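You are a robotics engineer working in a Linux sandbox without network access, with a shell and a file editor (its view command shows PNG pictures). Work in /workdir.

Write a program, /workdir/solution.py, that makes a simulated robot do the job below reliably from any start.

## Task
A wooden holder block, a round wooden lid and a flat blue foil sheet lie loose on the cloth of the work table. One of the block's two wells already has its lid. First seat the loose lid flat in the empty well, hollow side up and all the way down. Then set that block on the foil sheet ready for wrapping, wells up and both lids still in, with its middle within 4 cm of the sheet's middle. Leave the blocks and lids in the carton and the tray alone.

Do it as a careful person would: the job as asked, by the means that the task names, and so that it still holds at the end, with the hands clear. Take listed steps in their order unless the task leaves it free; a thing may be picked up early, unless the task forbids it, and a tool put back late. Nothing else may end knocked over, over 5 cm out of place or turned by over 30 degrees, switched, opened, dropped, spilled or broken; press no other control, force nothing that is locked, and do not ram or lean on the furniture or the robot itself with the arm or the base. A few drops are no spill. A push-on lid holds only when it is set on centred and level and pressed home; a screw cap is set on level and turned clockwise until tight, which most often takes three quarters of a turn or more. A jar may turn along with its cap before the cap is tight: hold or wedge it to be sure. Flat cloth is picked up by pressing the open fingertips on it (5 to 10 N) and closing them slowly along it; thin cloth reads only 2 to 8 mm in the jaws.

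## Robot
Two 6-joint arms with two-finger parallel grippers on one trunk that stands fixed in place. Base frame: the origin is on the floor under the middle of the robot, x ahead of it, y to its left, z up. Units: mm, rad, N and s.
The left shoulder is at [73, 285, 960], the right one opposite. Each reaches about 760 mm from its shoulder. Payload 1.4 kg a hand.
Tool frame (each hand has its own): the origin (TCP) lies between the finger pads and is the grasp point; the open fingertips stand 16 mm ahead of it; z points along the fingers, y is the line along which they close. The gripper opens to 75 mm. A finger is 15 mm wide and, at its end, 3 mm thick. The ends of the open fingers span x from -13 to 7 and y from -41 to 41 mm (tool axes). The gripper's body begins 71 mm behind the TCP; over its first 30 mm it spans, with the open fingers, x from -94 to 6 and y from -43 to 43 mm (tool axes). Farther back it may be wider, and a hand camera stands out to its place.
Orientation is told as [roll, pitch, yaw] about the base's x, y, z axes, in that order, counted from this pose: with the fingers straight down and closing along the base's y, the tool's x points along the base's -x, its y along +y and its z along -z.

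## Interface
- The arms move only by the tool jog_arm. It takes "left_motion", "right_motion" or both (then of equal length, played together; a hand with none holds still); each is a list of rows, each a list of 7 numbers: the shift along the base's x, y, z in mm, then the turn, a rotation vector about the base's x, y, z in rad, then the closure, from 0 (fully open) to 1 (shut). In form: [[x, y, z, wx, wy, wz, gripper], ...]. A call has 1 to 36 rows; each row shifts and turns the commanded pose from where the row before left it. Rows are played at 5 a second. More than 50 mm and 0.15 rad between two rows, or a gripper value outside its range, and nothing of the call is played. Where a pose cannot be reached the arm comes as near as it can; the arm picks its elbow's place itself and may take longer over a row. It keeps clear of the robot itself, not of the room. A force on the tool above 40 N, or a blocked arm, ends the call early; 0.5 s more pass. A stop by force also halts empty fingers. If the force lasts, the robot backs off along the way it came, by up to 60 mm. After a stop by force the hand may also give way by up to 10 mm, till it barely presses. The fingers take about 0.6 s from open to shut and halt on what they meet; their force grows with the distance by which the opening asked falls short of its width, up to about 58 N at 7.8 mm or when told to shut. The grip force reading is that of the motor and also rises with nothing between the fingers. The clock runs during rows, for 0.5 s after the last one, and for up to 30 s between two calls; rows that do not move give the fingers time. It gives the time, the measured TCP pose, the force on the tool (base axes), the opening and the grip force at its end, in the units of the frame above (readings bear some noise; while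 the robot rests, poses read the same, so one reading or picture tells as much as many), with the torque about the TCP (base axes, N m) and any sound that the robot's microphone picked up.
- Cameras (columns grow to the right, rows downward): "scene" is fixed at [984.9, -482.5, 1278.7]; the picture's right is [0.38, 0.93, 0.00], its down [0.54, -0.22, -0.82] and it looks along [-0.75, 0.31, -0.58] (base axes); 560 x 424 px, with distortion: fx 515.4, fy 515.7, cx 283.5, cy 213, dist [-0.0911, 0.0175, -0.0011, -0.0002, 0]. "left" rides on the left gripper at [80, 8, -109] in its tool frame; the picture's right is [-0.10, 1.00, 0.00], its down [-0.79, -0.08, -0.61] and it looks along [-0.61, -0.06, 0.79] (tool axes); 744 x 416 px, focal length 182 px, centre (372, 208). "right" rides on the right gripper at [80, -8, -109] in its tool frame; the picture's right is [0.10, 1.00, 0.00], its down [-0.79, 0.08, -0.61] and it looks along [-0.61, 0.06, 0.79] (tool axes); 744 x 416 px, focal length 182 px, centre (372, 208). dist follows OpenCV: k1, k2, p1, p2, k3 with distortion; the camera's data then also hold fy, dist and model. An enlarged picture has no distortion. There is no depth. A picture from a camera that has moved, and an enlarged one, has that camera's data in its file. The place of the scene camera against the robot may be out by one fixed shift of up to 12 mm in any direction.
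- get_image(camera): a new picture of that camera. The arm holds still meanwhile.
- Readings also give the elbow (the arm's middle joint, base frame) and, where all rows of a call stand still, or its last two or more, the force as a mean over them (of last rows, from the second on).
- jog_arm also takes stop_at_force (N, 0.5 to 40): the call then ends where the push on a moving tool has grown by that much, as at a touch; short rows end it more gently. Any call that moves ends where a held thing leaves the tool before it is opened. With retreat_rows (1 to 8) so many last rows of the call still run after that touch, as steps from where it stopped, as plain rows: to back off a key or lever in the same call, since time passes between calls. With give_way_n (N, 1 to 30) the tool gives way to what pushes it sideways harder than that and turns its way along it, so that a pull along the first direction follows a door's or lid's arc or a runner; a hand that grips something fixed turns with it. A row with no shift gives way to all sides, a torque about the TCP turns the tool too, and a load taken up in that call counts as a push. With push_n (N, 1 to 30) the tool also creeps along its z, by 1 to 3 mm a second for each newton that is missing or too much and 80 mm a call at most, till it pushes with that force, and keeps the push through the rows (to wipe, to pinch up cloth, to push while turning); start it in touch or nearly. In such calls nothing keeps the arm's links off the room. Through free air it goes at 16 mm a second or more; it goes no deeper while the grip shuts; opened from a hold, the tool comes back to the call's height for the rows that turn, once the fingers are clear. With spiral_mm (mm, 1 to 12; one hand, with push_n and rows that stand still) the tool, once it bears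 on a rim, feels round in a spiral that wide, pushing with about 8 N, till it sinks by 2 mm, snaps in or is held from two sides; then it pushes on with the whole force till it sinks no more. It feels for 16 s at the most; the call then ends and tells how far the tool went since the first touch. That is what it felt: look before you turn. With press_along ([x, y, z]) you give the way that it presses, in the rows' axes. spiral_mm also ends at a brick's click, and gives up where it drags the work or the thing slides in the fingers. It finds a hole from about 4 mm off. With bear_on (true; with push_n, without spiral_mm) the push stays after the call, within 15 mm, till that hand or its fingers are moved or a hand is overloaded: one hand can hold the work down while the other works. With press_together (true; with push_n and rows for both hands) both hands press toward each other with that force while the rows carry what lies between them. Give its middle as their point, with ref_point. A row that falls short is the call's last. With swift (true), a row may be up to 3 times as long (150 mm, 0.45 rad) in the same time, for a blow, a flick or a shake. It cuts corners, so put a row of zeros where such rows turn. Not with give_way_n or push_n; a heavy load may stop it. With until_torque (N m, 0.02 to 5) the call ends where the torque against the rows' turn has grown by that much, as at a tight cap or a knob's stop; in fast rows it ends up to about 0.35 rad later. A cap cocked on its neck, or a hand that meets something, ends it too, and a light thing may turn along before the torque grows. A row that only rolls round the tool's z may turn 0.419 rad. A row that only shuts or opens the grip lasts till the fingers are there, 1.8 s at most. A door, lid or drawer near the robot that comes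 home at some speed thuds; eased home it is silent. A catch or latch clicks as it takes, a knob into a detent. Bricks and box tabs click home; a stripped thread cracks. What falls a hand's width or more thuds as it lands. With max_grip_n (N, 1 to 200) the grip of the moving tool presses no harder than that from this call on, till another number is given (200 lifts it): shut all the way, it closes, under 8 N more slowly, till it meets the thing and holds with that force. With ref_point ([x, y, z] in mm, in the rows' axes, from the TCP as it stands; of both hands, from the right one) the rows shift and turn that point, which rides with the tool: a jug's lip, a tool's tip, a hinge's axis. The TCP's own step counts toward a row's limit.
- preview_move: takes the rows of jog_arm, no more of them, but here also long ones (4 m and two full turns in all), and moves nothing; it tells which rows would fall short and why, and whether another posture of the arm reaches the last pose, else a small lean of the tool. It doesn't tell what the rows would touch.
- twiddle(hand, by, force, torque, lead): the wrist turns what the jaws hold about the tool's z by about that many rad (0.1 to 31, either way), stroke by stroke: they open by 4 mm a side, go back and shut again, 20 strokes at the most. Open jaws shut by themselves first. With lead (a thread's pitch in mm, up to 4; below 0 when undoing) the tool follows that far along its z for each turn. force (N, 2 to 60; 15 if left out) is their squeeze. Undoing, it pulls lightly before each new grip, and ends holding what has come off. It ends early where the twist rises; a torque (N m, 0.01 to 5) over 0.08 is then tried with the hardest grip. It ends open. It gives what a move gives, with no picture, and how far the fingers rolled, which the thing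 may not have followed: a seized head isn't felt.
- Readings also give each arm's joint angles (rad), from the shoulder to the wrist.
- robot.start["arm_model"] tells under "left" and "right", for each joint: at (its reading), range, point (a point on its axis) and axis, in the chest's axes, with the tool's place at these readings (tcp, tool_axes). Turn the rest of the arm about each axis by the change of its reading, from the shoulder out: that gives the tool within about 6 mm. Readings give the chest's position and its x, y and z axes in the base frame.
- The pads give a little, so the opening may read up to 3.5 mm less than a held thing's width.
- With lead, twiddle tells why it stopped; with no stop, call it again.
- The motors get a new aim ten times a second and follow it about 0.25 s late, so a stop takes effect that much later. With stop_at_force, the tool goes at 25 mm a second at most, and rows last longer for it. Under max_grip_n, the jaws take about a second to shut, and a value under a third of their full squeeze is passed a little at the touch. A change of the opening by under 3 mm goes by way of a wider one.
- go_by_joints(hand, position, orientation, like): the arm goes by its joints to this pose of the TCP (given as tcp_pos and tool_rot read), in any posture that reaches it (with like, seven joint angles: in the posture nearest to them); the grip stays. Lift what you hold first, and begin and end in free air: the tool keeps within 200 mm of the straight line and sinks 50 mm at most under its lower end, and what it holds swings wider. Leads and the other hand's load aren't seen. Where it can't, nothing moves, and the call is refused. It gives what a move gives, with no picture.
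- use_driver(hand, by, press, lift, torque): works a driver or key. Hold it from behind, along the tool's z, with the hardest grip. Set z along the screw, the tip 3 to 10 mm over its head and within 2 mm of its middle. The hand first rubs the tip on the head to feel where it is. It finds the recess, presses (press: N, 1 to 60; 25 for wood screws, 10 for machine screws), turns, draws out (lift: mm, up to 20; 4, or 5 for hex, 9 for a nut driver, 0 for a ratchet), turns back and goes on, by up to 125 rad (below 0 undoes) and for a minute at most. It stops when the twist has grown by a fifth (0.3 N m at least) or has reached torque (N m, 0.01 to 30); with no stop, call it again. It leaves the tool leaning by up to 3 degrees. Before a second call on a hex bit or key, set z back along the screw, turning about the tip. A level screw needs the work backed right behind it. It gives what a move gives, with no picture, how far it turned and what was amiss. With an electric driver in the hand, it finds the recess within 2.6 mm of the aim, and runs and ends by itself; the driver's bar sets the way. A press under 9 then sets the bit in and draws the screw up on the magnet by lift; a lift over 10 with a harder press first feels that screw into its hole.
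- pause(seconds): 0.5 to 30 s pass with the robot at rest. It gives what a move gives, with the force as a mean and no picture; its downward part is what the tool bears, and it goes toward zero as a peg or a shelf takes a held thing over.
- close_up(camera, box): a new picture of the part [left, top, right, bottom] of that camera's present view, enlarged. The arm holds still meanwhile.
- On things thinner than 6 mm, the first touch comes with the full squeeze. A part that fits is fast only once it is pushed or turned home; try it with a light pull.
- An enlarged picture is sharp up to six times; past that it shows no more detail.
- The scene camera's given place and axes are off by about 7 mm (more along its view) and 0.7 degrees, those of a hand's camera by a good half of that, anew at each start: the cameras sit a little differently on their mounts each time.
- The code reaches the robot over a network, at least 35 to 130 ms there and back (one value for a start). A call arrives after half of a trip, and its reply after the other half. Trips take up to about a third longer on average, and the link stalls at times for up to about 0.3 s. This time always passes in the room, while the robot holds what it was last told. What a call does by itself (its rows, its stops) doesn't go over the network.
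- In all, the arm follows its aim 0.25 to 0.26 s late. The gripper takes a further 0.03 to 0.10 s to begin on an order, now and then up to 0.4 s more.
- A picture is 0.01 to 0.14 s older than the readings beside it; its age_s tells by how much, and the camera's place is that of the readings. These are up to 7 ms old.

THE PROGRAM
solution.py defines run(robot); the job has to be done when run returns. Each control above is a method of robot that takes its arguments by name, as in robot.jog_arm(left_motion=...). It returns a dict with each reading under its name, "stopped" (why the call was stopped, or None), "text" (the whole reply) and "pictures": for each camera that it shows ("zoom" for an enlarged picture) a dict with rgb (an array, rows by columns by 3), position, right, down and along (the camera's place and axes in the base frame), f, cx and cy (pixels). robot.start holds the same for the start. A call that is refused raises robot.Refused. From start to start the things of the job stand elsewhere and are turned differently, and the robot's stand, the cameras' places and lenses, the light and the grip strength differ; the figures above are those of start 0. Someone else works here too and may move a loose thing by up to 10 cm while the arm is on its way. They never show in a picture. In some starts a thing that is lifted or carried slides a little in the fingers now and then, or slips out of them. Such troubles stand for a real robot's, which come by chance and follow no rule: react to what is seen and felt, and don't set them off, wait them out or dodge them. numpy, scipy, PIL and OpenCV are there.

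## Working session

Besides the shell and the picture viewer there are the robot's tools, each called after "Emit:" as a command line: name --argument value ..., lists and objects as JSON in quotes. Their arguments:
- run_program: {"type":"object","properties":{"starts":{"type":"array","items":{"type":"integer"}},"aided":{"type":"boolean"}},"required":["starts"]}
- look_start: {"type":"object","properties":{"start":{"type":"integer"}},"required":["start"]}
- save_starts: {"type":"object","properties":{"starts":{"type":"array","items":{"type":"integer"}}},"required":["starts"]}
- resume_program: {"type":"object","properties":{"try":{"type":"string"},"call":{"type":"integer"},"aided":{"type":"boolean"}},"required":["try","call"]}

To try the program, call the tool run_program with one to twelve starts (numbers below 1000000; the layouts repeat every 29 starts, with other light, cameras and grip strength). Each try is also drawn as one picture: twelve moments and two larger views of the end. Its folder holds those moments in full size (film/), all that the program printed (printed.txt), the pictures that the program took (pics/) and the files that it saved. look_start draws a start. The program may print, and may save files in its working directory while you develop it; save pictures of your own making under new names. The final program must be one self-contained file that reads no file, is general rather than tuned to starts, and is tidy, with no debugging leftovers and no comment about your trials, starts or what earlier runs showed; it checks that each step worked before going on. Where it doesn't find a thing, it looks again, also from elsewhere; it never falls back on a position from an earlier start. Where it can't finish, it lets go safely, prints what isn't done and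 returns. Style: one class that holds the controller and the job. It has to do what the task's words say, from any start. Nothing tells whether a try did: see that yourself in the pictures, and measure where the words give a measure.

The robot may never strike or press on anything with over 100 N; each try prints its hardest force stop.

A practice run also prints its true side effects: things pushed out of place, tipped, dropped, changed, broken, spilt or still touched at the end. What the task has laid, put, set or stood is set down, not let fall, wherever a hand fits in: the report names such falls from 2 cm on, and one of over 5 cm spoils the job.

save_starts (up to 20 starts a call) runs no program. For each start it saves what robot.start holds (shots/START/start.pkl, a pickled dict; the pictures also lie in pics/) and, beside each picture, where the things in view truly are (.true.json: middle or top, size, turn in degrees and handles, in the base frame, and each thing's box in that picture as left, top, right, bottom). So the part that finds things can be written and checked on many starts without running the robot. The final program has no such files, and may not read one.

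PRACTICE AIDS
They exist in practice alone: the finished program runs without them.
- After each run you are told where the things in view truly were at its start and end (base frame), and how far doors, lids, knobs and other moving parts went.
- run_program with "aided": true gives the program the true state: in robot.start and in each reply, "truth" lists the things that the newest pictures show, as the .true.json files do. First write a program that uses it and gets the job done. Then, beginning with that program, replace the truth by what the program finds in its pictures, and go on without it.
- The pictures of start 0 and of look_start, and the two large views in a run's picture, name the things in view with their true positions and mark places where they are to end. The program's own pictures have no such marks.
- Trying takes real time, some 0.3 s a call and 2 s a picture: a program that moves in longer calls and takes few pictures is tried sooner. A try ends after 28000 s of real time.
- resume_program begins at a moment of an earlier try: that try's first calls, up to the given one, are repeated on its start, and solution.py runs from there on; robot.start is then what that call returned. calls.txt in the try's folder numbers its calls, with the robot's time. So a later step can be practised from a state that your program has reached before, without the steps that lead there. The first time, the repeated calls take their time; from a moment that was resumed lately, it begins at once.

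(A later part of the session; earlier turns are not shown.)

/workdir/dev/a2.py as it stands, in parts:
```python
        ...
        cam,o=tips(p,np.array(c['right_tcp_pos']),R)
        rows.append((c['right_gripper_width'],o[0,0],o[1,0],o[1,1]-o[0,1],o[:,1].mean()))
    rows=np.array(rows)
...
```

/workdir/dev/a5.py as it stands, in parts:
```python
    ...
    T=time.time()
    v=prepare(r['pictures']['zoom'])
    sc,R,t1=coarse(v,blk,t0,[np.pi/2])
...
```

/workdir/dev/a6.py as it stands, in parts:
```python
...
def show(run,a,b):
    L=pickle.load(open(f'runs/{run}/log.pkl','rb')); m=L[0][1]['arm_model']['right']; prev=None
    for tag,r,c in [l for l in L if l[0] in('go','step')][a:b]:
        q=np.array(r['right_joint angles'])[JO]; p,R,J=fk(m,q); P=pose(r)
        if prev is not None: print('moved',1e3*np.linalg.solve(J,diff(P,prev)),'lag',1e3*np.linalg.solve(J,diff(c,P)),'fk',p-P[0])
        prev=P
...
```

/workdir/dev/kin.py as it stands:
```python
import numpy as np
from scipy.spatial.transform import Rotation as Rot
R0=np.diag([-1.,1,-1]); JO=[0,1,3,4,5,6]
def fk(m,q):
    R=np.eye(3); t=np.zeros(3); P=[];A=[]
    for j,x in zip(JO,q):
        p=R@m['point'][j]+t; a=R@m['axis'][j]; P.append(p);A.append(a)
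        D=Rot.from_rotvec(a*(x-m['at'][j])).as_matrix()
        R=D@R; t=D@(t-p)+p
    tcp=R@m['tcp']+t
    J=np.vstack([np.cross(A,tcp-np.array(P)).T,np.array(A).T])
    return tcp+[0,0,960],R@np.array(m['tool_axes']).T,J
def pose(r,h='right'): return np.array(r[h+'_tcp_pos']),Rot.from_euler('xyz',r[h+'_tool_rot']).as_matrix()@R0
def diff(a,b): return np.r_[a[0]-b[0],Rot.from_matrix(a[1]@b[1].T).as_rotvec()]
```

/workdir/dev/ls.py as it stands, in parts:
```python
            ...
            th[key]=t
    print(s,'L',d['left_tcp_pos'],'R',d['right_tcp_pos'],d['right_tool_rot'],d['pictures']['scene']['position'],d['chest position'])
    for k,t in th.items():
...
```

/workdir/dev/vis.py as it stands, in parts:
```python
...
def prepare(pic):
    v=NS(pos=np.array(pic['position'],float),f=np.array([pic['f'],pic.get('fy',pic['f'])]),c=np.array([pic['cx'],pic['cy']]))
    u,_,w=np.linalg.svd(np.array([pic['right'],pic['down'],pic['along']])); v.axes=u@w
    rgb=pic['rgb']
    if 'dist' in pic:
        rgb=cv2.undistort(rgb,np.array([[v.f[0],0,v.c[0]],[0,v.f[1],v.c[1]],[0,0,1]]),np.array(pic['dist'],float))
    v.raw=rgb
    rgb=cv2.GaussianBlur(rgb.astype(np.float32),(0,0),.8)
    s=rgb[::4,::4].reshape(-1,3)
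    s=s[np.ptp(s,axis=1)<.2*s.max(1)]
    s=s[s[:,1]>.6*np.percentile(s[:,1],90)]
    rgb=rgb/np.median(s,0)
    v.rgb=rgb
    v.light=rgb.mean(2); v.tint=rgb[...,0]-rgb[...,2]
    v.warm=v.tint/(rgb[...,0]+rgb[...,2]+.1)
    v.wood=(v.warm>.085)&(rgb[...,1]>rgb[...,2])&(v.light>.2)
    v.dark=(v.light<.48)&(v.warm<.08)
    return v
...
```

```bash
cd /workdir; cat > dev/core.py <<'E'
"""Seat the loose lid in the holder block, then set the block on the blue foil sheet."""
from types import SimpleNamespace as Record

import cv2
import numpy as np
from scipy.spatial.transform import Rotation

UP = np.array([0.0, 0.0, 1.0])
FINGERS_DOWN = np.diag([-1.0, 1.0, -1.0])
JOINTS = [0, 1, 3, 4, 5, 6]
TIP = np.array([7.0, 0.0, 16.0])
TIP_THICKNESS = 3.1
TABLE_Z = 720.0
BLOCK_HEIGHT = 32.6
WELLS = (21.3, -21.8)


def turn(vector):
    return Rotation.from_rotvec(vector).as_matrix()


def turn_between(old, new):
    return Rotation.from_matrix(new @ old.T).as_rotvec()


def attitude(yaw, tilt, roll=0.0):
    return turn(UP * yaw) @ turn([0, -tilt, 0]) @ turn([roll, 0, 0]) @ FINGERS_DOWN


def circle(radius, z, x=0.0):
    a = np.linspace(0, 2 * np.pi, 48, endpoint=False)
    return np.c_[x + radius * np.cos(a), radius * np.sin(a), np.full(len(a), z)]


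def oblong(half_length, half_width, z, corner=3.0):
    a = (np.arange(4)[:, None] + np.linspace(0.01, 0.99, 4)).ravel() * np.pi / 2
    way = np.c_[np.cos(a), np.sin(a)]
    return np.c_[np.sign(way) * [half_length - corner, half_width - corner] + corner * way, np.full(len(a), z)]


BLOCK = Record(name="block", height=BLOCK_HEIGHT, radius=52.0,
               body=np.vstack([oblong(46, 22.5, 31.8), oblong(46, 22.5, 0.7)]),
               rims=[(circle(19.8, BLOCK_HEIGHT, x), -1) for x in WELLS] + [(oblong(45.7, 22.2, BLOCK_HEIGHT), 1)])
LID = Record(name="lid", height=11.0, radius=19.0,
             body=np.vstack([circle(r, z) for r, z in ((18.45, 10.65), (19, 9.3), (19, 3), (18.1, 1), (17, 0))]),
             rims=[(circle(12.65, 11.05), -1), (circle(18.45, 10.65), 1)])


class Core:
    def __init__(self, robot):
        self.robot = robot
        self.reading = robot.start
        self.scene = robot.start["pictures"]["scene"]
        self.hands = {name: self.new_hand(name) for name in ("left", "right")}
        self.hand = self.hands["right"]

    def new_hand(self, name):
        pos, rot = self.read_pose(name)
        picture = self.robot.start["pictures"][name]
        camera = self.camera_of(picture)
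        return Record(name=name, model=self.robot.start["arm_model"][name], aim=(pos, rot), opening=75.0,
                      play=np.array([3, 14, 10, 4, 3, 4]) * 1e-3, bias=np.zeros(6), way=np.zeros(6),
                      camera=camera, camera_pos=(camera.pos - pos) @ rot, camera_axes=camera.axes @ rot,
                      camera_shift=np.zeros(3), wrist_error=np.zeros(3))

    # ---- arm
    def read_pose(self, name=None):
        name = name or self.hand.name
        rot = Rotation.from_euler("xyz", self.reading[name + "_tool_rot"]).as_matrix()
        return np.array(self.reading[name + "_tcp_pos"], float), rot @ FINGERS_DOWN

    def joints(self):
        return np.array(self.reading[self.hand.name + "_joint angles"])[JOINTS]

    def width(self):
        return self.reading[self.hand.name + "_gripper_width"]

    def forward(self, angles):
        model = self.hand.model
        rot, shift, points, axes = np.eye(3), np.zeros(3), [], []
        for joint, angle in zip(JOINTS, angles):
            points.append(rot @ model["point"][joint] + shift)
            axes.append(rot @ model["axis"][joint])
            step = turn(axes[-1] * (angle - model["at"][joint]))
            rot, shift = step @ rot, step @ (shift - points[-1]) + points[-1]
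        pos = rot @ model["tcp"] + shift
        jacobian = np.vstack([np.cross(axes, pos - np.array(points)).T, np.transpose(axes)])
        return pos + self.reading["chest position"], rot @ np.transpose(model["tool_axes"]), jacobian

    def inverse(self, pos, rot, angles=None):
        angles = self.joints() if angles is None else angles
        low, high = np.array(self.hand.model["range"])[JOINTS].T
        weight = np.repeat([1.0, 200.0], 3)
        for _ in range(30):
            at, facing, jacobian = self.forward(angles)
            miss = weight * np.r_[pos - at, turn_between(facing, rot)]
            if np.linalg.norm(miss) < 0.1:
                return angles
            jacobian = jacobian * weight[:, None]
            step = np.linalg.solve(jacobian.T @ jacobian + 25 * np.eye(6), jacobian.T @ miss)
            angles = np.clip(angles + step / max(1, np.abs(step).max() / 0.4), low, high)
        return None

    def lean(self, angles=None):
        jacobian = self.forward(self.joints() if angles is None else angles)[2]
        return turn(jacobian[3:, 3:] @ self.hand.wrist_error)

    def pose(self):
        pos, rot = self.read_pose()
        return pos, self.lean() @ rot

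    def play_rows(self, rows):
        self.reading = self.robot.jog_arm(**{self.hand.name + "_motion": np.asarray(rows).tolist()})
        if self.reading["stopped"]:
            self.hand.aim = self.read_pose()
            self.hand.way[:] = 0
        return not self.reading["stopped"]

    def move(self, pos, rot, step=30.0, fine=False, touching=False):
        hand = self.hand
        start, angles = self.read_pose(), self.joints()
        if fine:
            jacobian = self.forward(angles)[2]
            weight, free = np.repeat([1.0, 30.0], 3), [0, 1, 3, 4, 5]
            miss = np.r_[pos - start[0], turn_between(self.pose()[1], rot)]
            change = np.zeros(6)
            change[free] = np.linalg.lstsq(jacobian[:, free] * weight[:, None], miss * weight, rcond=None)[0]
        else:
            goal = self.inverse(pos, self.lean().T @ rot)
            if goal is not None:
                goal = self.inverse(pos, self.lean(goal).T @ rot, goal)
            if goal is None:
                return False
            change = goal - angles
        lead = hand.bias + hand.play * np.clip(change / 0.001, -1, 1)
        here, there = self.forward(angles), self.forward(angles + change + lead)
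        aim = (start[0] + there[0] - here[0], turn(turn_between(here[1], there[1])) @ start[1])
        way = np.r_[aim[0] - hand.aim[0], turn_between(hand.aim[1], aim[1])]
        count = min(36, int(max(np.linalg.norm(way[:3]), 250 * np.linalg.norm(way[3:])) / step) + 1)
        hand.aim = aim
        if not self.play_rows([[*way / count, 1 - hand.opening / 75]] * count):
            return False
        if not touching:
            self.learn_friction(angles, change)
        return True

    def learn_friction(self, before, change):
        hand = self.hand
        pos, rot = self.read_pose()
        angles = self.joints()
        here = self.forward(angles)
        aimed = self.inverse(here[0] + hand.aim[0] - pos, hand.aim[1] @ rot.T @ here[1])
        if aimed is None:
            return
        lag, moved = aimed - angles, angles - before
        for j in range(6):
            way = np.sign(change[j])
            if abs(change[j]) < 0.001:
                continue
            excess = way * (lag[j] - hand.bias[j]) - hand.play[j]
            if way == -hand.way[j]:
                hand.play[j] = np.clip(hand.play[j] + 0.35 * excess, 0.001, 0.03)
            hand.bias[j] = lag[j] - way * hand.play[j]
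            hand.way[j] = way

    def grip(self, opening, **limits):
        self.hand.opening = opening
        self.reading = self.robot.jog_arm(**{self.hand.name + "_motion": [[0.0] * 6 + [1 - opening / 75]]}, **limits)

    # ---- pictures
    @staticmethod
    def camera_of(picture):
        u, _, v = np.linalg.svd(np.array([picture["right"], picture["down"], picture["along"]], float))
        return Record(pos=np.array(picture["position"], float), axes=u @ v,
                      focal=np.array([picture["f"], picture.get("fy", picture["f"])], float),
                      centre=np.array([picture["cx"], picture["cy"]], float),
                      size=np.array(picture["rgb"].shape[1::-1]))

    @staticmethod
    def project(view, points):
        local = (points - view.pos) @ view.axes.T
        return view.centre + view.focal * local[..., :2] / np.maximum(local[..., 2:], 1.0)

    @staticmethod
    def rays(view, pixels):
        flat = (np.asarray(pixels, float) - view.centre) / view.focal
        return np.concatenate([flat, np.ones_like(flat[..., :1])], -1) @ view.axes

    def on_level(self, view, pixels, z):
        rays = self.rays(view, pixels)
        return view.pos + rays * (z - view.pos[2]) / np.minimum(rays[..., 2:], -1e-3)

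    @staticmethod
    def scale(view, point):
        return view.focal[0] / max((point - view.pos) @ view.axes[2], 20.0)

    @staticmethod
    def sample(image, pixels):
        pixels = np.float32(pixels)
        values = cv2.remap(np.float32(image), pixels[..., 0], pixels[..., 1], cv2.INTER_LINEAR,
                           borderMode=cv2.BORDER_REPLICATE)
        return values.reshape(pixels.shape[:-1])

    def hand_camera(self):
        hand = self.hand
        pos, rot = self.pose()
        return Record(**{**vars(hand.camera), "pos": pos + rot @ (hand.camera_pos + hand.camera_shift),
                         "axes": hand.camera_axes @ rot.T})

    def look(self, name, point=None, radius=60.0):
        camera = self.camera_of(self.scene) if name == "scene" else self.hand_camera()
        if point is None:
            picture = self.robot.get_image(camera=name)["pictures"][name]
        else:
            half = camera.size * np.clip(radius * self.scale(camera, point) / camera.size[1], 1 / 12, 0.45)
            middle = np.clip(self.project(camera, point), half, camera.size - half)
            box = np.r_[middle - half, middle + half].tolist()
            picture = self.robot.close_up(camera=name, box=box)["pictures"]["zoom"]
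        view = self.develop(picture)
        view.pos, view.axes, view.name = camera.pos, camera.axes, name
        return view

    def develop(self, picture):
        view, rgb = self.camera_of(picture), picture["rgb"]
        if "dist" in picture:
            matrix = np.array([[view.focal[0], 0, view.centre[0]], [0, view.focal[1], view.centre[1]], [0, 0, 1]])
            rgb = cv2.undistort(rgb, matrix, np.array(picture["dist"], float))
        view.raw = rgb
        rgb = cv2.GaussianBlur(np.float32(rgb), (0, 0), 0.8)
        grey = rgb[::4, ::4].reshape(-1, 3)
        grey = grey[np.ptp(grey, axis=1) < 0.2 * grey.max(1)]
        grey = grey[grey[:, 1] > 0.6 * np.percentile(grey[:, 1], 90)]
        red, green, blue = cv2.split(rgb / np.median(grey, 0))
        view.light, view.tint = (red + green + blue) / 3, red - blue
        view.warmth = view.tint / (red + blue + 0.1)
        view.wood = (view.warmth > 0.085) & (green > blue) & (view.light > 0.2)
        view.dark = (view.light < 0.48) & (np.abs(view.warmth) < 0.08)
        return view

    def place_roughly(self, view, shape, pos, yaws, radius):
        scale = self.scale(view, pos)
        shrink = min(1.0, 0.6 / scale)
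        wood = cv2.resize(np.float32(view.wood), None, fx=shrink, fy=shrink, interpolation=cv2.INTER_AREA)
        middle = self.project(view, pos)
        rows, columns = np.indices(wood.shape) / shrink
        far = np.hypot(columns - middle[0], rows - middle[1]) > radius * scale
        border, best = max(2, int(5 * scale * shrink)), None
        for yaw in yaws:
            rot = turn(UP * yaw)
            outline = (self.project(view, shape.body @ rot.T + pos) - middle) * shrink
            half = int(np.abs(outline).max()) + border + 2
            inside = np.zeros((2 * half + 1, 2 * half + 1), np.float32)
            cv2.fillConvexPoly(inside, cv2.convexHull(np.int32(np.round(outline + half))), 1)
            around = cv2.dilate(inside, np.ones((2 * border + 1, 2 * border + 1))) - inside
            match = cv2.filter2D(wood, -1, inside / inside.sum() - around / around.sum(),
                                 borderType=cv2.BORDER_CONSTANT)
            match[far] = -1
            _, score, _, at = cv2.minMaxLoc(match)
            if best is None or score > best.score:
                best = Record(shape=shape, score=score, rot=rot,
                              pos=self.on_level(view, (np.array(at) + 0.5) / shrink - 0.5, pos[2]))
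        return best

    def outline(self, view, thing):
        pixels = np.float32(self.project(view, thing.shape.body @ thing.rot.T + thing.pos))
        order = cv2.convexHull(pixels, returnPoints=False)[:, 0]
        return pixels[order], thing.shape.body[order]

    @staticmethod
    def depth_in(outline, pixels):
        return np.array([cv2.pointPolygonTest(outline, (float(u), float(v)), True) for u, v in pixels])

    def model_edges(self, view, thing, hidden_by):
        outline, loop = self.outline(view, thing)
        points, normals, kinds = [], [], []
        for kind, (loop, sign) in enumerate([(loop, 1)] + thing.shape.rims):
            loop = np.vstack([loop, loop[:1]])
            pixels = self.project(view, loop @ thing.rot.T + thing.pos)
            sides = np.diff(pixels, axis=0)
            lengths = np.linalg.norm(sides, axis=1) + 1e-9
            run, count = np.r_[0, np.cumsum(lengths)], 45 if kind else 90
            at = (np.arange(count) + 0.5) * run[-1] / count
            i = np.searchsorted(run, at) - 1
            normal = np.c_[sides[i, 1], -sides[i, 0]] / lengths[i, None]
            points.append(loop[i] + (loop[i + 1] - loop[i]) * ((at - run[i]) / lengths[i])[:, None])
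            normals.append(normal * sign * np.sign(np.sum(normal * (pixels[i] - pixels.mean(0)))))
            kinds.append(np.full(count, kind))
        points, normals, kinds = np.vstack(points), np.vstack(normals), np.concatenate(kinds)
        pixels, scale = self.project(view, points @ thing.rot.T + thing.pos), self.scale(view, thing.pos)
        keep = (kinds == 0) | (self.depth_in(outline, pixels) > 1.2 * scale)
        keep &= ((pixels > 3) & (pixels < view.size - 4)).all(1)
        if hidden_by:
            keep &= self.depth_in(self.outline(view, hidden_by)[0], pixels) < -1.2 * scale
        return points[keep], normals[keep], kinds[keep], pixels[keep]

    def fit(self, view, guess, reaches=(5, 3, 2, 1.2, 0.8), hidden_by=None):
        thing = Record(shape=guess.shape, pos=guess.pos, rot=guess.rot, score=0.0)
        fingers = cv2.dilate(np.float32(view.dark), np.ones((5, 5)))
        prior = np.repeat([1 / 50 ** 2, 1 / 0.1 ** 2], 3)
        for reach in reaches:
            points, normals, kinds, pixels = self.model_edges(view, thing, hidden_by)
            if len(points) < 30:
                return thing
            scale = self.scale(view, thing.pos)
            span = max(3, int(reach * scale))
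            steps = np.arange(-span - 2.0, span + 3)
            lines = pixels[:, None] + steps[None, :, None] * normals[:, None]
            profile = np.where(kinds[:, None] == 0, self.sample(view.tint, lines), self.sample(view.light, lines))
            fall = (profile[:, :-2] - profile[:, 2:]) / 2
            before, at, after = fall[:, :-2], fall[:, 1:-1], fall[:, 2:]
            usable = (at >= before) & (at > after)
            usable &= (kinds[:, None] == 0) | (self.sample(fingers, lines)[:, 2:-2] < 0.5)
            merit = at * usable * np.exp(-0.5 * (steps[2:-2] / span) ** 2)
            pick = np.arange(len(points)), merit.argmax(1)
            before, at, after = before[pick], at[pick], after[pick]
            offset = steps[2:-2][pick[1]] + np.clip((before - after) / (2 * (before - 2 * at + after) - 1e-9), -0.5, 0.5)
            edge, seen = pixels + offset[:, None] * normals, merit[pick] > 0.006
            for tolerance in reach * np.array([0.5, 0.5, 0.25, 0.25, 0.25]):
                arms = points @ thing.rot.T
                local = (arms + thing.pos - view.pos) @ view.axes.T
                miss = np.sum((edge - self.project(view, arms + thing.pos)) * normals, 1) / scale
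                pull = normals * view.focal / local[:, 2:] / scale
                pull = np.c_[pull, -np.sum(pull * local[:, :2], 1) / local[:, 2]] @ view.axes
                jacobian = np.c_[pull, np.cross(arms, pull)]
                weight = seen * np.clip(at / 0.02, 0, 1) / (1 + (miss / tolerance) ** 2) ** 2 / 0.3 ** 2
                change = np.linalg.solve(jacobian.T @ (jacobian * weight[:, None]) + np.diag(prior),
                                         jacobian.T @ (weight * miss)
                                         + prior * np.r_[guess.pos - thing.pos, turn_between(thing.rot, guess.rot)])
                thing.pos, thing.rot = thing.pos + change[:3], turn(change[3:]) @ thing.rot
        good = seen & (np.abs(miss) < max(0.4, 1 / scale))
        thing.score, thing.points, thing.good, thing.kinds = good.mean(), points, good, kinds
        return thing

    def find_fingertips(self):
        pos, rot = self.pose()
        view = self.look(self.hand.name, pos + rot @ TIP, 36)
        _, labels, stats, _ = cv2.connectedComponentsWithStats(np.uint8(view.light < 0.55))
        reaching_in = stats[:, cv2.CC_STAT_TOP] + stats[:, cv2.CC_STAT_HEIGHT] == view.size[1]
        rows, columns = np.nonzero(reaching_in[labels] & (labels > 0))
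        rays = self.rays(view, np.c_[columns, rows]) @ rot
        camera = (view.pos - pos) @ rot
        angle, side = np.arctan2(-rays[:, 0], rays[:, 2]), rays[:, 1] / np.hypot(rays[:, 0], rays[:, 2])
        apart, distance = self.width() + TIP_THICKNESS, np.linalg.norm(TIP - camera)
        tips = []
        for y in (-apart / 2, apart / 2):
            finger = np.abs(camera[1] + side * distance - y) < 18
            if finger.sum() < 200:
                return False
            end = finger & (angle < angle[finger].min() + 1.2 / distance)
            tips.append((angle[end].min(), side[end].mean(), np.ptp(side[end]) * distance))
        angle, side, thickness = np.transpose(tips)
        seen = camera + apart / (side[1] - side[0]) * np.array([-np.sin(angle.mean()), side.mean(), np.cos(angle.mean())])
        print("tips", seen.round(1), thickness.round(1), (np.ptp(angle) * distance).round(2))
        if np.ptp(angle) * distance > 1.5 or np.abs(thickness - 3.3).max() > 1.2 or np.linalg.norm(seen - TIP) > 22:
            return False
        self.hand.camera_shift = self.hand.camera_shift + TIP - seen
        return True

    def level_by(self, thing):
        correction = np.cross(thing.rot[:, 2], UP)
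        self.hand.wrist_error += np.linalg.solve(self.forward(self.joints())[2][3:, 3:], correction)
        pos = self.pose()[0]
        thing.pos, thing.rot = pos + turn(correction) @ (thing.pos - pos), turn(correction) @ thing.rot
E
cat > dev/dbg.py <<'E'
import cv2, numpy as np
np.set_printoptions(precision=1,suppress=True,linewidth=200)
cnt=[0]
def overlay(job,view,things,tag):
    im=view.raw.copy()
    for f in things:
        if not hasattr(f,'points'): continue
        for p,g in zip(job.project(view,f.points@f.rot.T+f.pos),f.good): cv2.circle(im,tuple(int(x*16) for x in p),14,(0,255,0) if g else (255,0,0),-1,cv2.LINE_AA,4)
    cnt[0]+=1
    cv2.putText(im,f'{cnt[0]} {tag}',(5,20),0,.6,(255,255,0),2)
    cv2.imwrite(f'o{cnt[0]:03d}_{tag.split()[0]}.jpg',im[:,:,::-1])
def truth(r):
    T=r['truth']
    lids=[t for t in T if t['name']=='round wooden lid' and t['centre'][0]<720]
    b=[t for t in T if t['name']=='wooden holder block' and t['centre'][1]<0 and t['centre'][0]<700]
    return lids,b
def tt(r):
    l,b=truth(r)
    return ' '.join(f"{t['name'][-3:]}{[int(x) for x in t['centre']]}t{t['tilt']}" for t in l[:1]+b)
E
cat > solution.py <<'E'
import sys; sys.path.insert(0,'/workdir/dev')
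from core import *
from dbg import *
def run(robot):
    j=Core(robot); l,b=truth(robot.start)
    lid=np.array([*l[0]['centre'][:2],720.]); blk=np.array([*b[0]['centre'][:2],720.])
    j.hand=j.hands['left']; j.move(np.array([280,330,960.]),attitude(0,0)); j.hand=j.hands['right']
    rad=lambda p: np.arctan2(p[1]+300,p[0]-60)
    j.move(blk+[0,20,100],attitude(rad(blk),.3)); print(j.find_fingertips())
    v=j.look('right',blk+UP*16,75); B=j.fit(v,j.place_roughly(v,BLOCK,blk,[np.pi/2],50)); j.level_by(B); print('block',B.pos,B.score,np.degrees(j.hand.wrist_error))
    for tilt in (0,.25,.5):
        R=attitude(rad(lid),tilt)
        j.move(lid+UP*80,R); j.move(lid+UP*45,R); j.grip(56)
        for h in (15,8,5,5,5,3,1,-1,-3,-6):
            v=j.look('right',lid+UP*5,32); L=j.fit(v,j.place_roughly(v,LID,lid,[0],30)); lid=L.pos
            p,r=j.pose(); tip=p+r@TIP
            print(tilt,'tip-lid',(tip-lid)@turn(UP*rad(lid)),'lid',lid,'n',np.degrees(L.rot[:2,2]),'%.2f'%L.score,'F',j.reading['right_force'],'play',j.hand.play*1e3,'->',h)
            j.move(lid+UP*h-r@TIP,R,fine=True,step=8,touching=h<2)
        overlay(j,v,[L],'low'); overlay(j,j.look('scene',lid+UP*15,30),[],'scene')
        j.move(lid+UP*60,R)
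E
```

```text
(no output)
```

Emit:
run_program --starts '[1,12]' --aided true

```text
start 1: the program ran to its end; ended at 44 s after 79 calls; force stops 0; side effects: none; picture: runs/006_start1/film.png
truly, at the start (base frame, mm): round wooden lid middle [444.0, -108.0, 725.0], turned 3.0 degrees; block top [515.0, -229.0, 735.0], turned -90.0 degrees; wooden holder block middle [515.0, -250.0, 736.0], turned -90.0 degrees; foil wrapping sheet middle [465.0, -440.0, 721.0], its own corners [[380.0, -355.0, 720.0], [391.0, -531.0, 722.0], [549.0, -525.0, 720.0], [540.0, -346.0, 720.0]], 100% lying open; long unfinished wooden box middle [695.0, 450.0, 749.0], turned -90.0 degrees; round wooden lid middle [515.0, -272.0, 740.0], turned -90.0 degrees; wooden holder block middle [685.0, 225.0, 741.0], turned -82.0 degrees; foil wrapping sheet middle [460.0, 700.0, 721.0], its own corners [[388.0, 795.0, 721.0], [374.0, 616.0, 720.0], [534.0, 605.0, 720.0], [545.0, 783.0, 721.0]], 100% lying open; square unfinished wooden box middle [778.0, 408.0, 806.0], turned -90.0 degrees; low unfinished wooden box middle [774.0, 508.0, 806.0], turned -90.0 degrees; wooden holder block middle [783.0, 311.0, 741.0], turned -178.0 degrees; wooden holder block middle [774.0, 265.0, 741.0], turned -179.0 degrees
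truly, at the end (base frame, mm): round wooden lid middle [444.0, -108.0, 725.0], turned 3.0 degrees; block top [515.0, -229.0, 735.0], turned -90.0 degrees; wooden holder block middle [515.0, -250.0, 736.0], turned -90.0 degrees; foil wrapping sheet middle [465.0, -440.0, 721.0], its own corners [[380.0, -355.0, 720.0], [391.0, -531.0, 722.0], [549.0, -525.0, 720.0], [540.0, -346.0, 720.0]], 100% lying open; round wooden lid middle [515.0, -272.0, 740.0], turned -90.0 degrees; dusting rag middle [774.0, -294.0, 727.0], its own corners [[744.0, -341.0, 730.0], [721.0, -330.0, 722.0], [764.0, -273.0, 731.0], [751.0, -249.0, 721.0]], 32% lying open; wooden holder block middle [775.0, 95.0, 770.0], turned -174.0 degrees; wooden holder block middle [757.0, 143.0, 761.0], turned -167.0 degrees; wooden holder block middle [685.0, 225.0, 741.0], turned -82.0 degrees; wooden holder block middle [834.0, 114.0, 741.0], turned -3.0 degrees
truly, parts that move: tape roll turns from 0 (shut) to 360 (open) degrees: 0 at the start, 0 to 0 on the way, 0 at the end
lay [ 3.  14.1  5.3  1.2  1.   4.8] -> 8
0.25 tip-lid [ 0.7 -1.1  9.4] lid [ 443.9 -106.4  719. ] n [ 0.7 -0.3] 0.99 F [-3.9, -2.3, 3.2] play [ 3.  14.1  5.3  1.2  1.   3.4] -> 5
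0.25 tip-lid [-1.4 -1.   4.1] lid [ 443.3 -105.1  718.7] n [ 0.8 -0.3] 0.98 F [-0.8, -0.8, 2.0] play [ 3.  14.1  5.3  1.2  1.   3.2] -> 5
0.25 tip-lid [ 1.2 -0.6  6. ] lid [ 443.5 -104.3  720. ] n [ 0.7 -0.3] 0.98 F [4.0, 1.2, -3.5] play [ 3.  13.   5.3  1.2  1.   3.2] -> 5
0.25 tip-lid [ 2.8 -0.4  7.4] lid [ 443.1 -104.7  718.9] n [ 0.8 -0.3] 0.99 F [-4.8, -2.4, 1.6] play [ 3.  13.2  5.3  1.7  1.   3.2] -> 3
0.25 tip-lid [ 2.3 -0.4  6.5] lid [ 443.3 -105.   718.9] n [ 0.9 -0.3] 0.97 F [-3.2, -2.6, 1.5] play [ 3.  13.2  5.3  1.7  1.   2.3] -> 1
0.25 tip-lid [ 2.  -0.3  2.1] lid [ 443.1 -104.8  718.8] n [ 0.8 -0.2] 0.97 F [-6.5, -4.1, 2.1] play [ 3.  13.2  5.3  1.7  1.   2.3] -> -1
0.25 tip-lid [ 1.8 -0.3  2. ] lid [ 443.6 -106.1  718.5] n [ 0.9 -0.3] 0.97 F [-3.4, -2.4, 2.8] play [ 3.  13.2  5.3  1.7  1.   2.3] -> -3
0.25 tip-lid [ 1.9 -0.3  1.9] lid [ 443.3 -105.7  718.5] n [ 0.8 -0.3] 0.97 F [-4.5, -1.5, 4.1] play [ 3.  13.2  5.3  1.7  1.   2.3] -> -6
0.5 tip-lid [-0.5  0.2 23.4] lid [ 444.2 -106.3  720.5] n [ 0.4 -0.1] 0.99 F [-0.7, 0.8, 1.6] play [ 2.3 12.2  5.3  2.   1.   2.3] -> 15
0.5 tip-lid [ 1.5  0.2 15.3] lid [ 444.2 -106.6  720.3] n [ 0.5 -0.1] 0.98 F [-4.0, -1.4, 3.1] play [ 2.3 12.2  5.3  2.   1.   2.3] -> 8
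0.5 tip-lid [-0.7  0.3  8.5] lid [ 444.1 -106.4  719.8] n [0.6 0. ] 0.97 F [-1.0, -0.7, 3.4] play [ 2.3 12.2  5.3  2.   1.   1.5] -> 5
0.5 tip-lid [-3.   0.2  3.2] lid [ 444.5 -106.2  720.1] n [0.6 0.1] 0.93 F [-4.3, -2.1, 3.1] play [ 2.3 12.2  5.3  2.   1.8  1.9] -> 5
0.5 tip-lid [2.6 0.9 5. ] lid [ 444.8 -106.   721.1] n [ 0.5 -0. ] 0.97 F [1.1, 1.5, -2.1] play [ 2.3 12.4  5.3  2.   1.8  1.9] -> 5
0.5 tip-lid [1.2 0.5 4.6] lid [ 444.5 -105.9  721. ] n [ 0.4 -0. ] 0.94 F [0.4, 0.5, -2.5] play [ 2.3 12.4  5.3  5.6  2.5  1.9] -> 3
0.5 tip-lid [ 0.3 -0.3  4.1] lid [ 444.2 -106.2  720.3] n [0.6 0. ] 0.96 F [-1.5, -0.7, 2.0] play [ 2.3 12.9  5.3  5.6  2.5  1.9] -> 1
0.5 tip-lid [-0.8 -0.3  1.6] lid [ 444.1 -105.5  720.1] n [0.6 0. ] 0.96 F [-4.9, -2.7, 3.8] play [ 2.3 12.9  5.3  5.6  2.5  1.9] -> -1
0.5 tip-lid [-0.7 -0.3  1.5] lid [ 443.6 -104.8  720.1] n [0.7 0. ] 0.94 F [-2.0, -1.5, 5.2] play [ 2.3 12.9  5.3  5.6  2.5  1.9] -> -3
0.5 tip-lid [-0.7 -0.3  1.5] lid [ 443.5 -104.6  719.9] n [0.6 0. ] 0.94 F [-3.3, -2.7, 5.5] play [ 2.3 12.9  5.3  5.6  2.5  1.9] -> -6

start 12: the program ran to its end; ended at 51 s after 79 calls; force stops 0; side effects: none; picture: runs/006_start12/film.png
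truly, at the start (base frame, mm): round wooden lid middle [341.0, -72.0, 725.0], turned -13.0 degrees; block top [465.0, -229.0, 735.0], turned -90.0 degrees; wooden holder block middle [465.0, -250.0, 736.0], turned -90.0 degrees; foil wrapping sheet middle [415.0, -440.0, 721.0], its own corners [[330.0, -355.0, 720.0], [341.0, -531.0, 722.0], [499.0, -525.0, 720.0], [490.0, -346.0, 720.0]], 100% lying open; round wooden lid middle [465.0, -272.0, 740.0], turned -90.0 degrees; tape strip middle [586.0, -535.0, 786.0], turned -91.0 degrees; tape strip middle [585.0, -586.0, 786.0], turned -91.0 degrees; tape roll middle [660.0, -562.0, 782.0], turned to 0.0 degrees (shut 0.0, open 360.0)
truly, at the end (base frame, mm): round wooden lid middle [325.0, -5.0, 725.0], turned -3.0 degrees; block top [465.0, -229.0, 735.0], turned -90.0 degrees; wooden holder block middle [465.0, -250.0, 736.0], turned -90.0 degrees; foil wrapping sheet middle [415.0, -440.0, 721.0], its own corners [[330.0, -355.0, 720.0], [341.0, -531.0, 722.0], [499.0, -525.0, 720.0], [490.0, -346.0, 720.0]], 100% lying open; round wooden lid middle [465.0, -272.0, 740.0], turned -90.0 degrees
truly, parts that move: tape roll turns from 0 (shut) to 360 (open) degrees: 0 at the start, 0 to 0 on the way, 0 at the end
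0.2  -8.7 717.8] n [ 0.9 -0.8] 0.92 F [-2.9, -2.9, 2.1] play [ 1.9 13.5 11.9  5.8  4.6  4.1] -> 8
0.25 tip-lid [1.6 1.  8.1] lid [329.9  -9.2 717.8] n [ 1.  -0.7] 0.94 F [1.1, 1.0, 1.4] play [ 1.9 13.5 11.9  5.8  4.6  4.1] -> 5
0.25 tip-lid [0.9 0.8 5.4] lid [330.5  -9.1 717.7] n [ 0.9 -0.7] 0.97 F [-2.2, -4.5, 2.5] play [ 1.9 13.5 11.9  5.8  4.6  4.1] -> 5
0.25 tip-lid [-0.5  1.7  4.8] lid [331.5 -10.1 717.7] n [ 1.1 -0.8] 0.95 F [-1.0, -2.1, 0.9] play [ 1.9 13.5 11.9  4.5  4.6  4.1] -> 5
0.25 tip-lid [ 1.8 -0.5  6.3] lid [332.2 -10.1 718.1] n [ 0.9 -0.8] 0.93 F [-2.1, -2.4, -0.1] play [ 1.9 13.5 11.9  6.4  2.7  4.1] -> 3
0.25 tip-lid [ 1.5 -1.   3.4] lid [331.4  -9.9 718.1] n [ 1.  -0.8] 0.97 F [-2.3, -3.6, 1.3] play [ 1.9 13.5 11.9  6.4  3.6  4.1] -> 1
0.25 tip-lid [ 1.2 -0.   2.3] lid [330.4  -8.7 717.9] n [ 1.  -0.7] 0.95 F [-2.1, -3.4, 3.1] play [ 1.9 13.5 11.9  6.4  3.6  4.1] -> -1
0.25 tip-lid [ 1.2 -0.   2.2] lid [330.4  -8.5 718. ] n [ 0.9 -0.8] 0.97 F [-2.9, -3.5, 3.1] play [ 1.9 13.5 11.9  6.4  3.6  4.1] -> -3
0.25 tip-lid [ 1.2 -0.   2.2] lid [330.4  -8.6 717.9] n [ 1.  -0.8] 0.93 F [-4.4, -5.3, 3.5] play [ 1.9 13.5 11.9  6.4  3.6  4.1] -> -6
0.5 tip-lid [-2.5  0.7 28. ] lid [331.   -8.2 715.1] n [ 0.6 -0.7] 0.99 F [0.6, 0.7, 0.6] play [ 2.7 11.9 11.9  4.4  5.5  4.1] -> 15
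0.5 tip-lid [ 0.5  2.1 15.4] lid [332.1  -9.1 714.8] n [ 0.8 -0.7] 0.98 F [1.0, 1.3, -0.8] play [ 2.5 11.9 11.9  4.4  3.9  4.1] -> 8
0.5 tip-lid [ 4.7  1.9 10.4] lid [332.5  -9.5 714.6] n [ 0.8 -0.7] 0.97 F [-1.5, -1.9, 2.7] play [ 2.5 11.9 11.9  4.4  3.7  4.1] -> 5
0.5 tip-lid [ 1.3 -1.1  5.5] lid [331.9  -9.5 714.9] n [ 0.8 -0.7] 0.96 F [-1.0, -0.5, 0.8] play [ 2.5 11.9 11.9  3.7  2.2  4.1] -> 5
0.5 tip-lid [ 1.8 -1.6  6.1] lid [330.7  -8.3 715.1] n [ 0.8 -0.6] 0.96 F [-1.9, -3.6, 1.0] play [ 2.3 11.9 11.9  3.7  1.8  4.3] -> 5
0.5 tip-lid [3.7 0.9 6.9] lid [330.7  -8.4 714.9] n [ 0.8 -0.6] 0.98 F [-3.4, -2.9, 1.8] play [ 2.3 11.9 11.9  3.7  1.8  4.3] -> 3
0.5 tip-lid [2.1 0.8 5.5] lid [331.6  -8.8 715.1] n [ 0.8 -0.6] 0.99 F [-2.7, -3.4, 2.3] play [ 2.1 11.9 11.9  3.7  1.8  4.3] -> 1
0.5 tip-lid [2.2 0.9 2.1] lid [332.1  -9.3 715. ] n [ 0.7 -0.6] 0.96 F [-3.1, -3.0, 2.2] play [ 2.1 11.9 11.9  3.7  1.8  4.3] -> -1
0.5 tip-lid [2.2 0.9 2.1] lid [332.3  -9.6 715.1] n [ 0.8 -0.7] 0.96 F [-2.1, -1.3, 2.4] play [ 2.1 11.9 11.9  3.7  1.8  4.3] -> -3
0.5 tip-lid [2.2 0.9 2. ] lid [332.3  -9.6 714.9] n [ 0.8 -0.7] 0.96 F [-4.9, -3.6, 5.4] play [ 2.1 11.9 11.9  3.7  1.8  4.3] -> -6
```

```bash
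cd /workdir; head -13 runs/006_start1/printed.txt | cut -c1-110; head -3 runs/006_start12/printed.txt; cat > dev/a7.py <<'E'
import sys,pickle; sys.path.insert(0,'/workdir/dev')
from kin import *
np.set_printoptions(precision=1,suppress=True,linewidth=200)
for run in ('004_start0','004_start1'):
    L=pickle.load(open(f'runs/{run}/log.pkl','rb')); m=L[0][1]['arm_model']['right']
    X=[];T=[];Js=[]
    for tag,r,c in [l for l in L if l[0] in('go','step','zero')][1:]:
        q=np.array(r['right_joint angles'])[JO]; p,R,J=fk(m,q); X.append(1e3*np.linalg.solve(J,diff(c,pose(r))))
        T.append(-J.T@np.r_[np.array(r['right_force'])*1e-3,r['right_torque']]); Js.append(J)
    X=np.array(X);T=np.array(T)
    for j in range(6):
        k,b=np.polyfit(X[:,j],T[:,j],1)
        print(j,'K %.1f b %.2f r %.2f'%(k*1e3,b,np.corrcoef(X[:,j],T[:,j])[0,1]),'tau range %.2f %.2f'%(T[:,j].min(),T[:,j].max()))
    if run[-1]=='1':
      for i in range(0,30): print(X[i,:4],np.round(T[i]*10,1))
E
python3 dev/a7.py
```

```text
tips [6.1 1.6 8.5] [3.5 3.8] 0.25
True
block [ 515.6 -249.   719. ] 1.0 [ 1.7  0.9 -0.3]
0 tip-lid [-10.6  -3.2  30.7] lid [ 441.6 -104.9  717.5] n [ 1.  -0.3] 1.00 F [-2.8, -1.7, 1.9] play [ 3.  14.
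0 tip-lid [-0.6  0.9 16.1] lid [ 442.  -104.5  717.7] n [ 1.1 -0.4] 0.96 F [-1.2, -1.7, 1.7] play [ 3.  14.   
0 tip-lid [ 3.2  1.1 10. ] lid [ 442.4 -105.7  717.7] n [ 1.  -0.3] 0.93 F [-8.4, -4.3, 2.7] play [ 3.1 14.   
0 tip-lid [0.4 0.7 5. ] lid [ 443.1 -106.7  717.7] n [ 1.1 -0.5] 0.97 F [-5.7, -1.5, 1.3] play [ 3.1 14.   5.3
0 tip-lid [3.6 0.6 7.2] lid [ 443.5 -107.1  718.3] n [ 1.  -0.4] 0.93 F [3.2, 2.3, 0.0] play [ 3.1 14.   5.3  
0 tip-lid [3.3 0.4 7.3] lid [ 443.3 -107.3  717.8] n [ 1.  -0.3] 0.93 F [-3.6, -1.6, 1.2] play [ 3.1 14.   5.3
0 tip-lid [-1.3  0.2  3.5] lid [ 443.4 -107.1  717.9] n [ 0.9 -0.4] 0.95 F [2.4, 1.3, -0.6] play [ 3.1 14.   5
0 tip-lid [-0.9 -0.   2.2] lid [ 443.4 -107.1  717.6] n [ 1.  -0.4] 0.95 F [-5.9, -1.1, 2.1] play [ 3.1 14.   
0 tip-lid [-0.9 -0.   2.2] lid [ 443.4 -106.9  717.5] n [ 1.  -0.5] 0.98 F [-5.3, -2.8, 2.4] play [ 3.1 14.   
0 tip-lid [-0.9 -0.   2.2] lid [ 443.4 -106.9  717.4] n [ 1.  -0.5] 0.96 F [-6.2, -2.6, 3.9] play [ 3.1 14.   
tips [ 4.1  6.3 13.2] [3.2 3.8] 0.17
True
block [ 466.  -249.4  713.8] 1.0 [-2.9 -3.5  0.9]
0 K 35.3 b 0.02 r 0.32 tau range -0.76 0.82
1 K -46.7 b 0.04 r -0.47 tau range -2.05 1.66
2 K 70.7 b -0.18 r 0.40 tau range -4.02 2.71
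3 K -96.5 b -0.19 r -0.47 tau range -3.46 2.34
4 K -17.3 b 0.02 r -0.28 tau range -0.25 0.24
5 K 9.8 b -0.00 r 0.58 tau range -0.09 0.12
0 K 40.3 b -0.01 r 0.39 tau range -0.66 0.65
1 K -2.9 b -0.09 r -0.04 tau range -1.60 1.06
2 K 131.8 b -0.82 r 0.75 tau range -2.70 2.83
3 K -123.4 b -1.04 r -0.67 tau range -2.05 2.34
4 K -23.1 b 0.06 r -0.35 tau range -0.20 0.28
5 K 10.7 b -0.03 r 0.78 tau range -0.12 0.11
[  4.2  21.4 -25.3   3.9] [  1.8 -10.8 -27.  -20.5  -0.9   0.6]
[ 3.5  7.5  8.4 -6.9] [ 1.9 10.6  8.9  3.1 -1.1  0.7]
[ 3.7  7.9  7.6 -6.5] [-1.8  2.5  0.8 -0.6  0.6 -0.4]
[ 3.7  7.7  7.4 -6.2] [-3.1  9.2  5.3  0.4  1.  -0.5]
[ 3.7  7.7  7.4 -6.2] [-3.7  9.6  8.1  3.1  1.4 -0.3]
[ 2.7  6.9  1.4 -4.4] [  6.5  -7.  -18.9 -14.2  -2.    0.3]
[ 1.6  6.6  2.1 -2.8] [  0.4  -6.2 -19.4 -14.9  -0.    0.3]
[ 1.8  7.9 -0.5 -0.5] [  3.1  -6.  -16.6 -12.6  -1.2   0.6]
[ 1.4 10.6 -1.1 -2.5] [  0.2  -6.8 -17.9 -13.4  -0.3   0.6]
[ 1.6  9.2  1.8 -4.1] [  3.2  -2.3 -15.4 -13.2  -1.1   0.7]
[ 0.2 10.3  0.6 -3.9] [ 1.8 -0.5 -1.3 -0.9 -0.9  0.5]
[ 1.5  9.4 -0.4 -4. ] [  3.7  -6.5 -20.  -15.6  -1.5   0.2]
[ 1.3 13.  -6.7 -1.3] [  3.1 -10.8 -21.8 -15.3  -0.7   0.3]
[ 1.6  9.1  0.4 -4.6] [  0.1   0.1 -12.4 -11.6  -0.3   0.2]
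[ 1.7  5.3  7.9 -8.3] [-2.9  3.9 -0.3 -2.1  0.9 -0.5]
[  2.1   1.6  12.1 -11.8] [-1.9  1.4  4.3  3.3  0.9 -0.2]
[  2.9  -2.3  11.9 -11.6] [ 2.7  6.7 10.1  6.4 -0.9  0.4]
[  2.2  -5.4  12.  -11.6] [-2.8  3.3  9.1  6.8  1.3 -0.2]
[  2.5 -10.1  15.2 -12.2] [-1.3  2.8 10.5  8.4  0.4 -0.1]
[  2.9 -12.6  14.2 -10.6] [ 0.7  4.5 11.9  8.9 -0.4  0.2]
[  3.1 -16.   11.8  -9.9] [ 0.2  5.  17.5 13.8  0.1  0.2]
[  3.5 -17.9   7.8  -6.9] [ 1.4  4.5 15.5 12.2 -0.6  0.1]
[  2.6 -19.9  10.7  -9.9] [ 4.3  1.9 13.2 11.1 -1.4  0.5]
[  3.  -20.8  16.3 -14.6] [-1.   5.5 28.3 23.4  0.4  0. ]
[  3.  -23.2  19.3 -17.1] [-2.9  3.4 12.9 10.2  1.1  0. ]
[  3.  -20.4  14.3 -15. ] [ 3.4  3.7 22.3 18.5 -1.1  0.7]
[  2.6 -20.   16.8 -15.9] [-0.3 -1.1 12.5 11.8 -0.1  0.2]
[  4.  -17.9  11.5 -14.6] [-0.3  1.3  3.7  2.5 -0.  -0.3]
[  2.  -12.5   3.3  -9.8] [ 2.7 -8.   1.8  5.8 -1.1  0.7]
[  2.5 -10.8  -0.9  -9.3] [ 2.  -7.8 -6.6 -2.5 -1.   0.1]
```

```bash
cd /workdir; cat > solution.py <<'E'
import sys,pickle; sys.path.insert(0,'/workdir/dev')
from core import *
from dbg import *
def run(robot):
    sys.stdout=open('log.txt','w',buffering=1)
    j=Core(robot)
    j.move(np.array([500,-200,850.]),attitude(.2,.25)); j.move(np.array([500,-200,800.]),attitude(.2,.25))
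    h=j.hand; q0=j.inverse(*h.aim); q=q0.copy(); r0=j.inverse(*j.read_pose()); print('lag0',(q0-r0)*1e3)
    def go(qn):
        p,R,_=j.forward(qn); w=np.r_[p-h.aim[0],turn_between(h.aim[1],R)]; h.aim=(p,R)
        j.play_rows([[*w,0]])
        print((qn-q0)*1e3,(j.inverse(*j.read_pose())-r0)*1e3,j.reading['right_force'])
    for k,st in((1,5),(2,5),(3,3)):
        for s in [-1]*8+[1]*10+[-1]*2:
            q[k]+=s*st*1e-3; go(q)
    for i in range(8):
        q[5]+=1e-5; go(q)
E
```

```text
(no output)
```

Emit:
run_program --starts '[4]'

```text
start 4: the program ran to its end; ended at 60 s after 70 calls; force stops 0; side effects: none; picture: runs/007_start4/film.png
truly, at the start (base frame, mm): round wooden lid middle [587.0, -125.0, 725.0], turned -35.0 degrees; block top [565.0, -229.0, 735.0], turned -90.0 degrees; wooden holder block middle [565.0, -250.0, 736.0], turned -90.0 degrees; foil wrapping sheet middle [515.0, -440.0, 721.0], its own corners [[430.0, -355.0, 720.0], [441.0, -531.0, 722.0], [599.0, -525.0, 720.0], [590.0, -346.0, 720.0]], 100% lying open; round wooden lid middle [565.0, -272.0, 740.0], turned -90.0 degrees
truly, at the end (base frame, mm): round wooden lid middle [587.0, -125.0, 725.0], turned -35.0 degrees; block top [565.0, -229.0, 735.0], turned -90.0 degrees; wooden holder block middle [565.0, -250.0, 736.0], turned -90.0 degrees; foil wrapping sheet middle [515.0, -440.0, 721.0], its own corners [[430.0, -355.0, 720.0], [441.0, -531.0, 722.0], [599.0, -525.0, 720.0], [590.0, -346.0, 720.0]], 100% lying open; round wooden lid middle [565.0, -272.0, 740.0], turned -90.0 degrees; dusting rag middle [824.0, -294.0, 727.0], its own corners [[794.0, -341.0, 730.0], [771.0, -330.0, 722.0], [814.0, -273.0, 731.0],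 [801.0, -249.0, 721.0]], 32% lying open; tape strip middle [686.0, -535.0, 786.0], turned -91.0 degrees; tape roll middle [760.0, -561.0, 782.0], turned to 0.0 degrees (shut 0.0, open 360.0)
truly, parts that move: tape roll turns from 0 (shut) to 360 (open) degrees: 0 at the start, 0 to 0 on the way, 0 at the end
```

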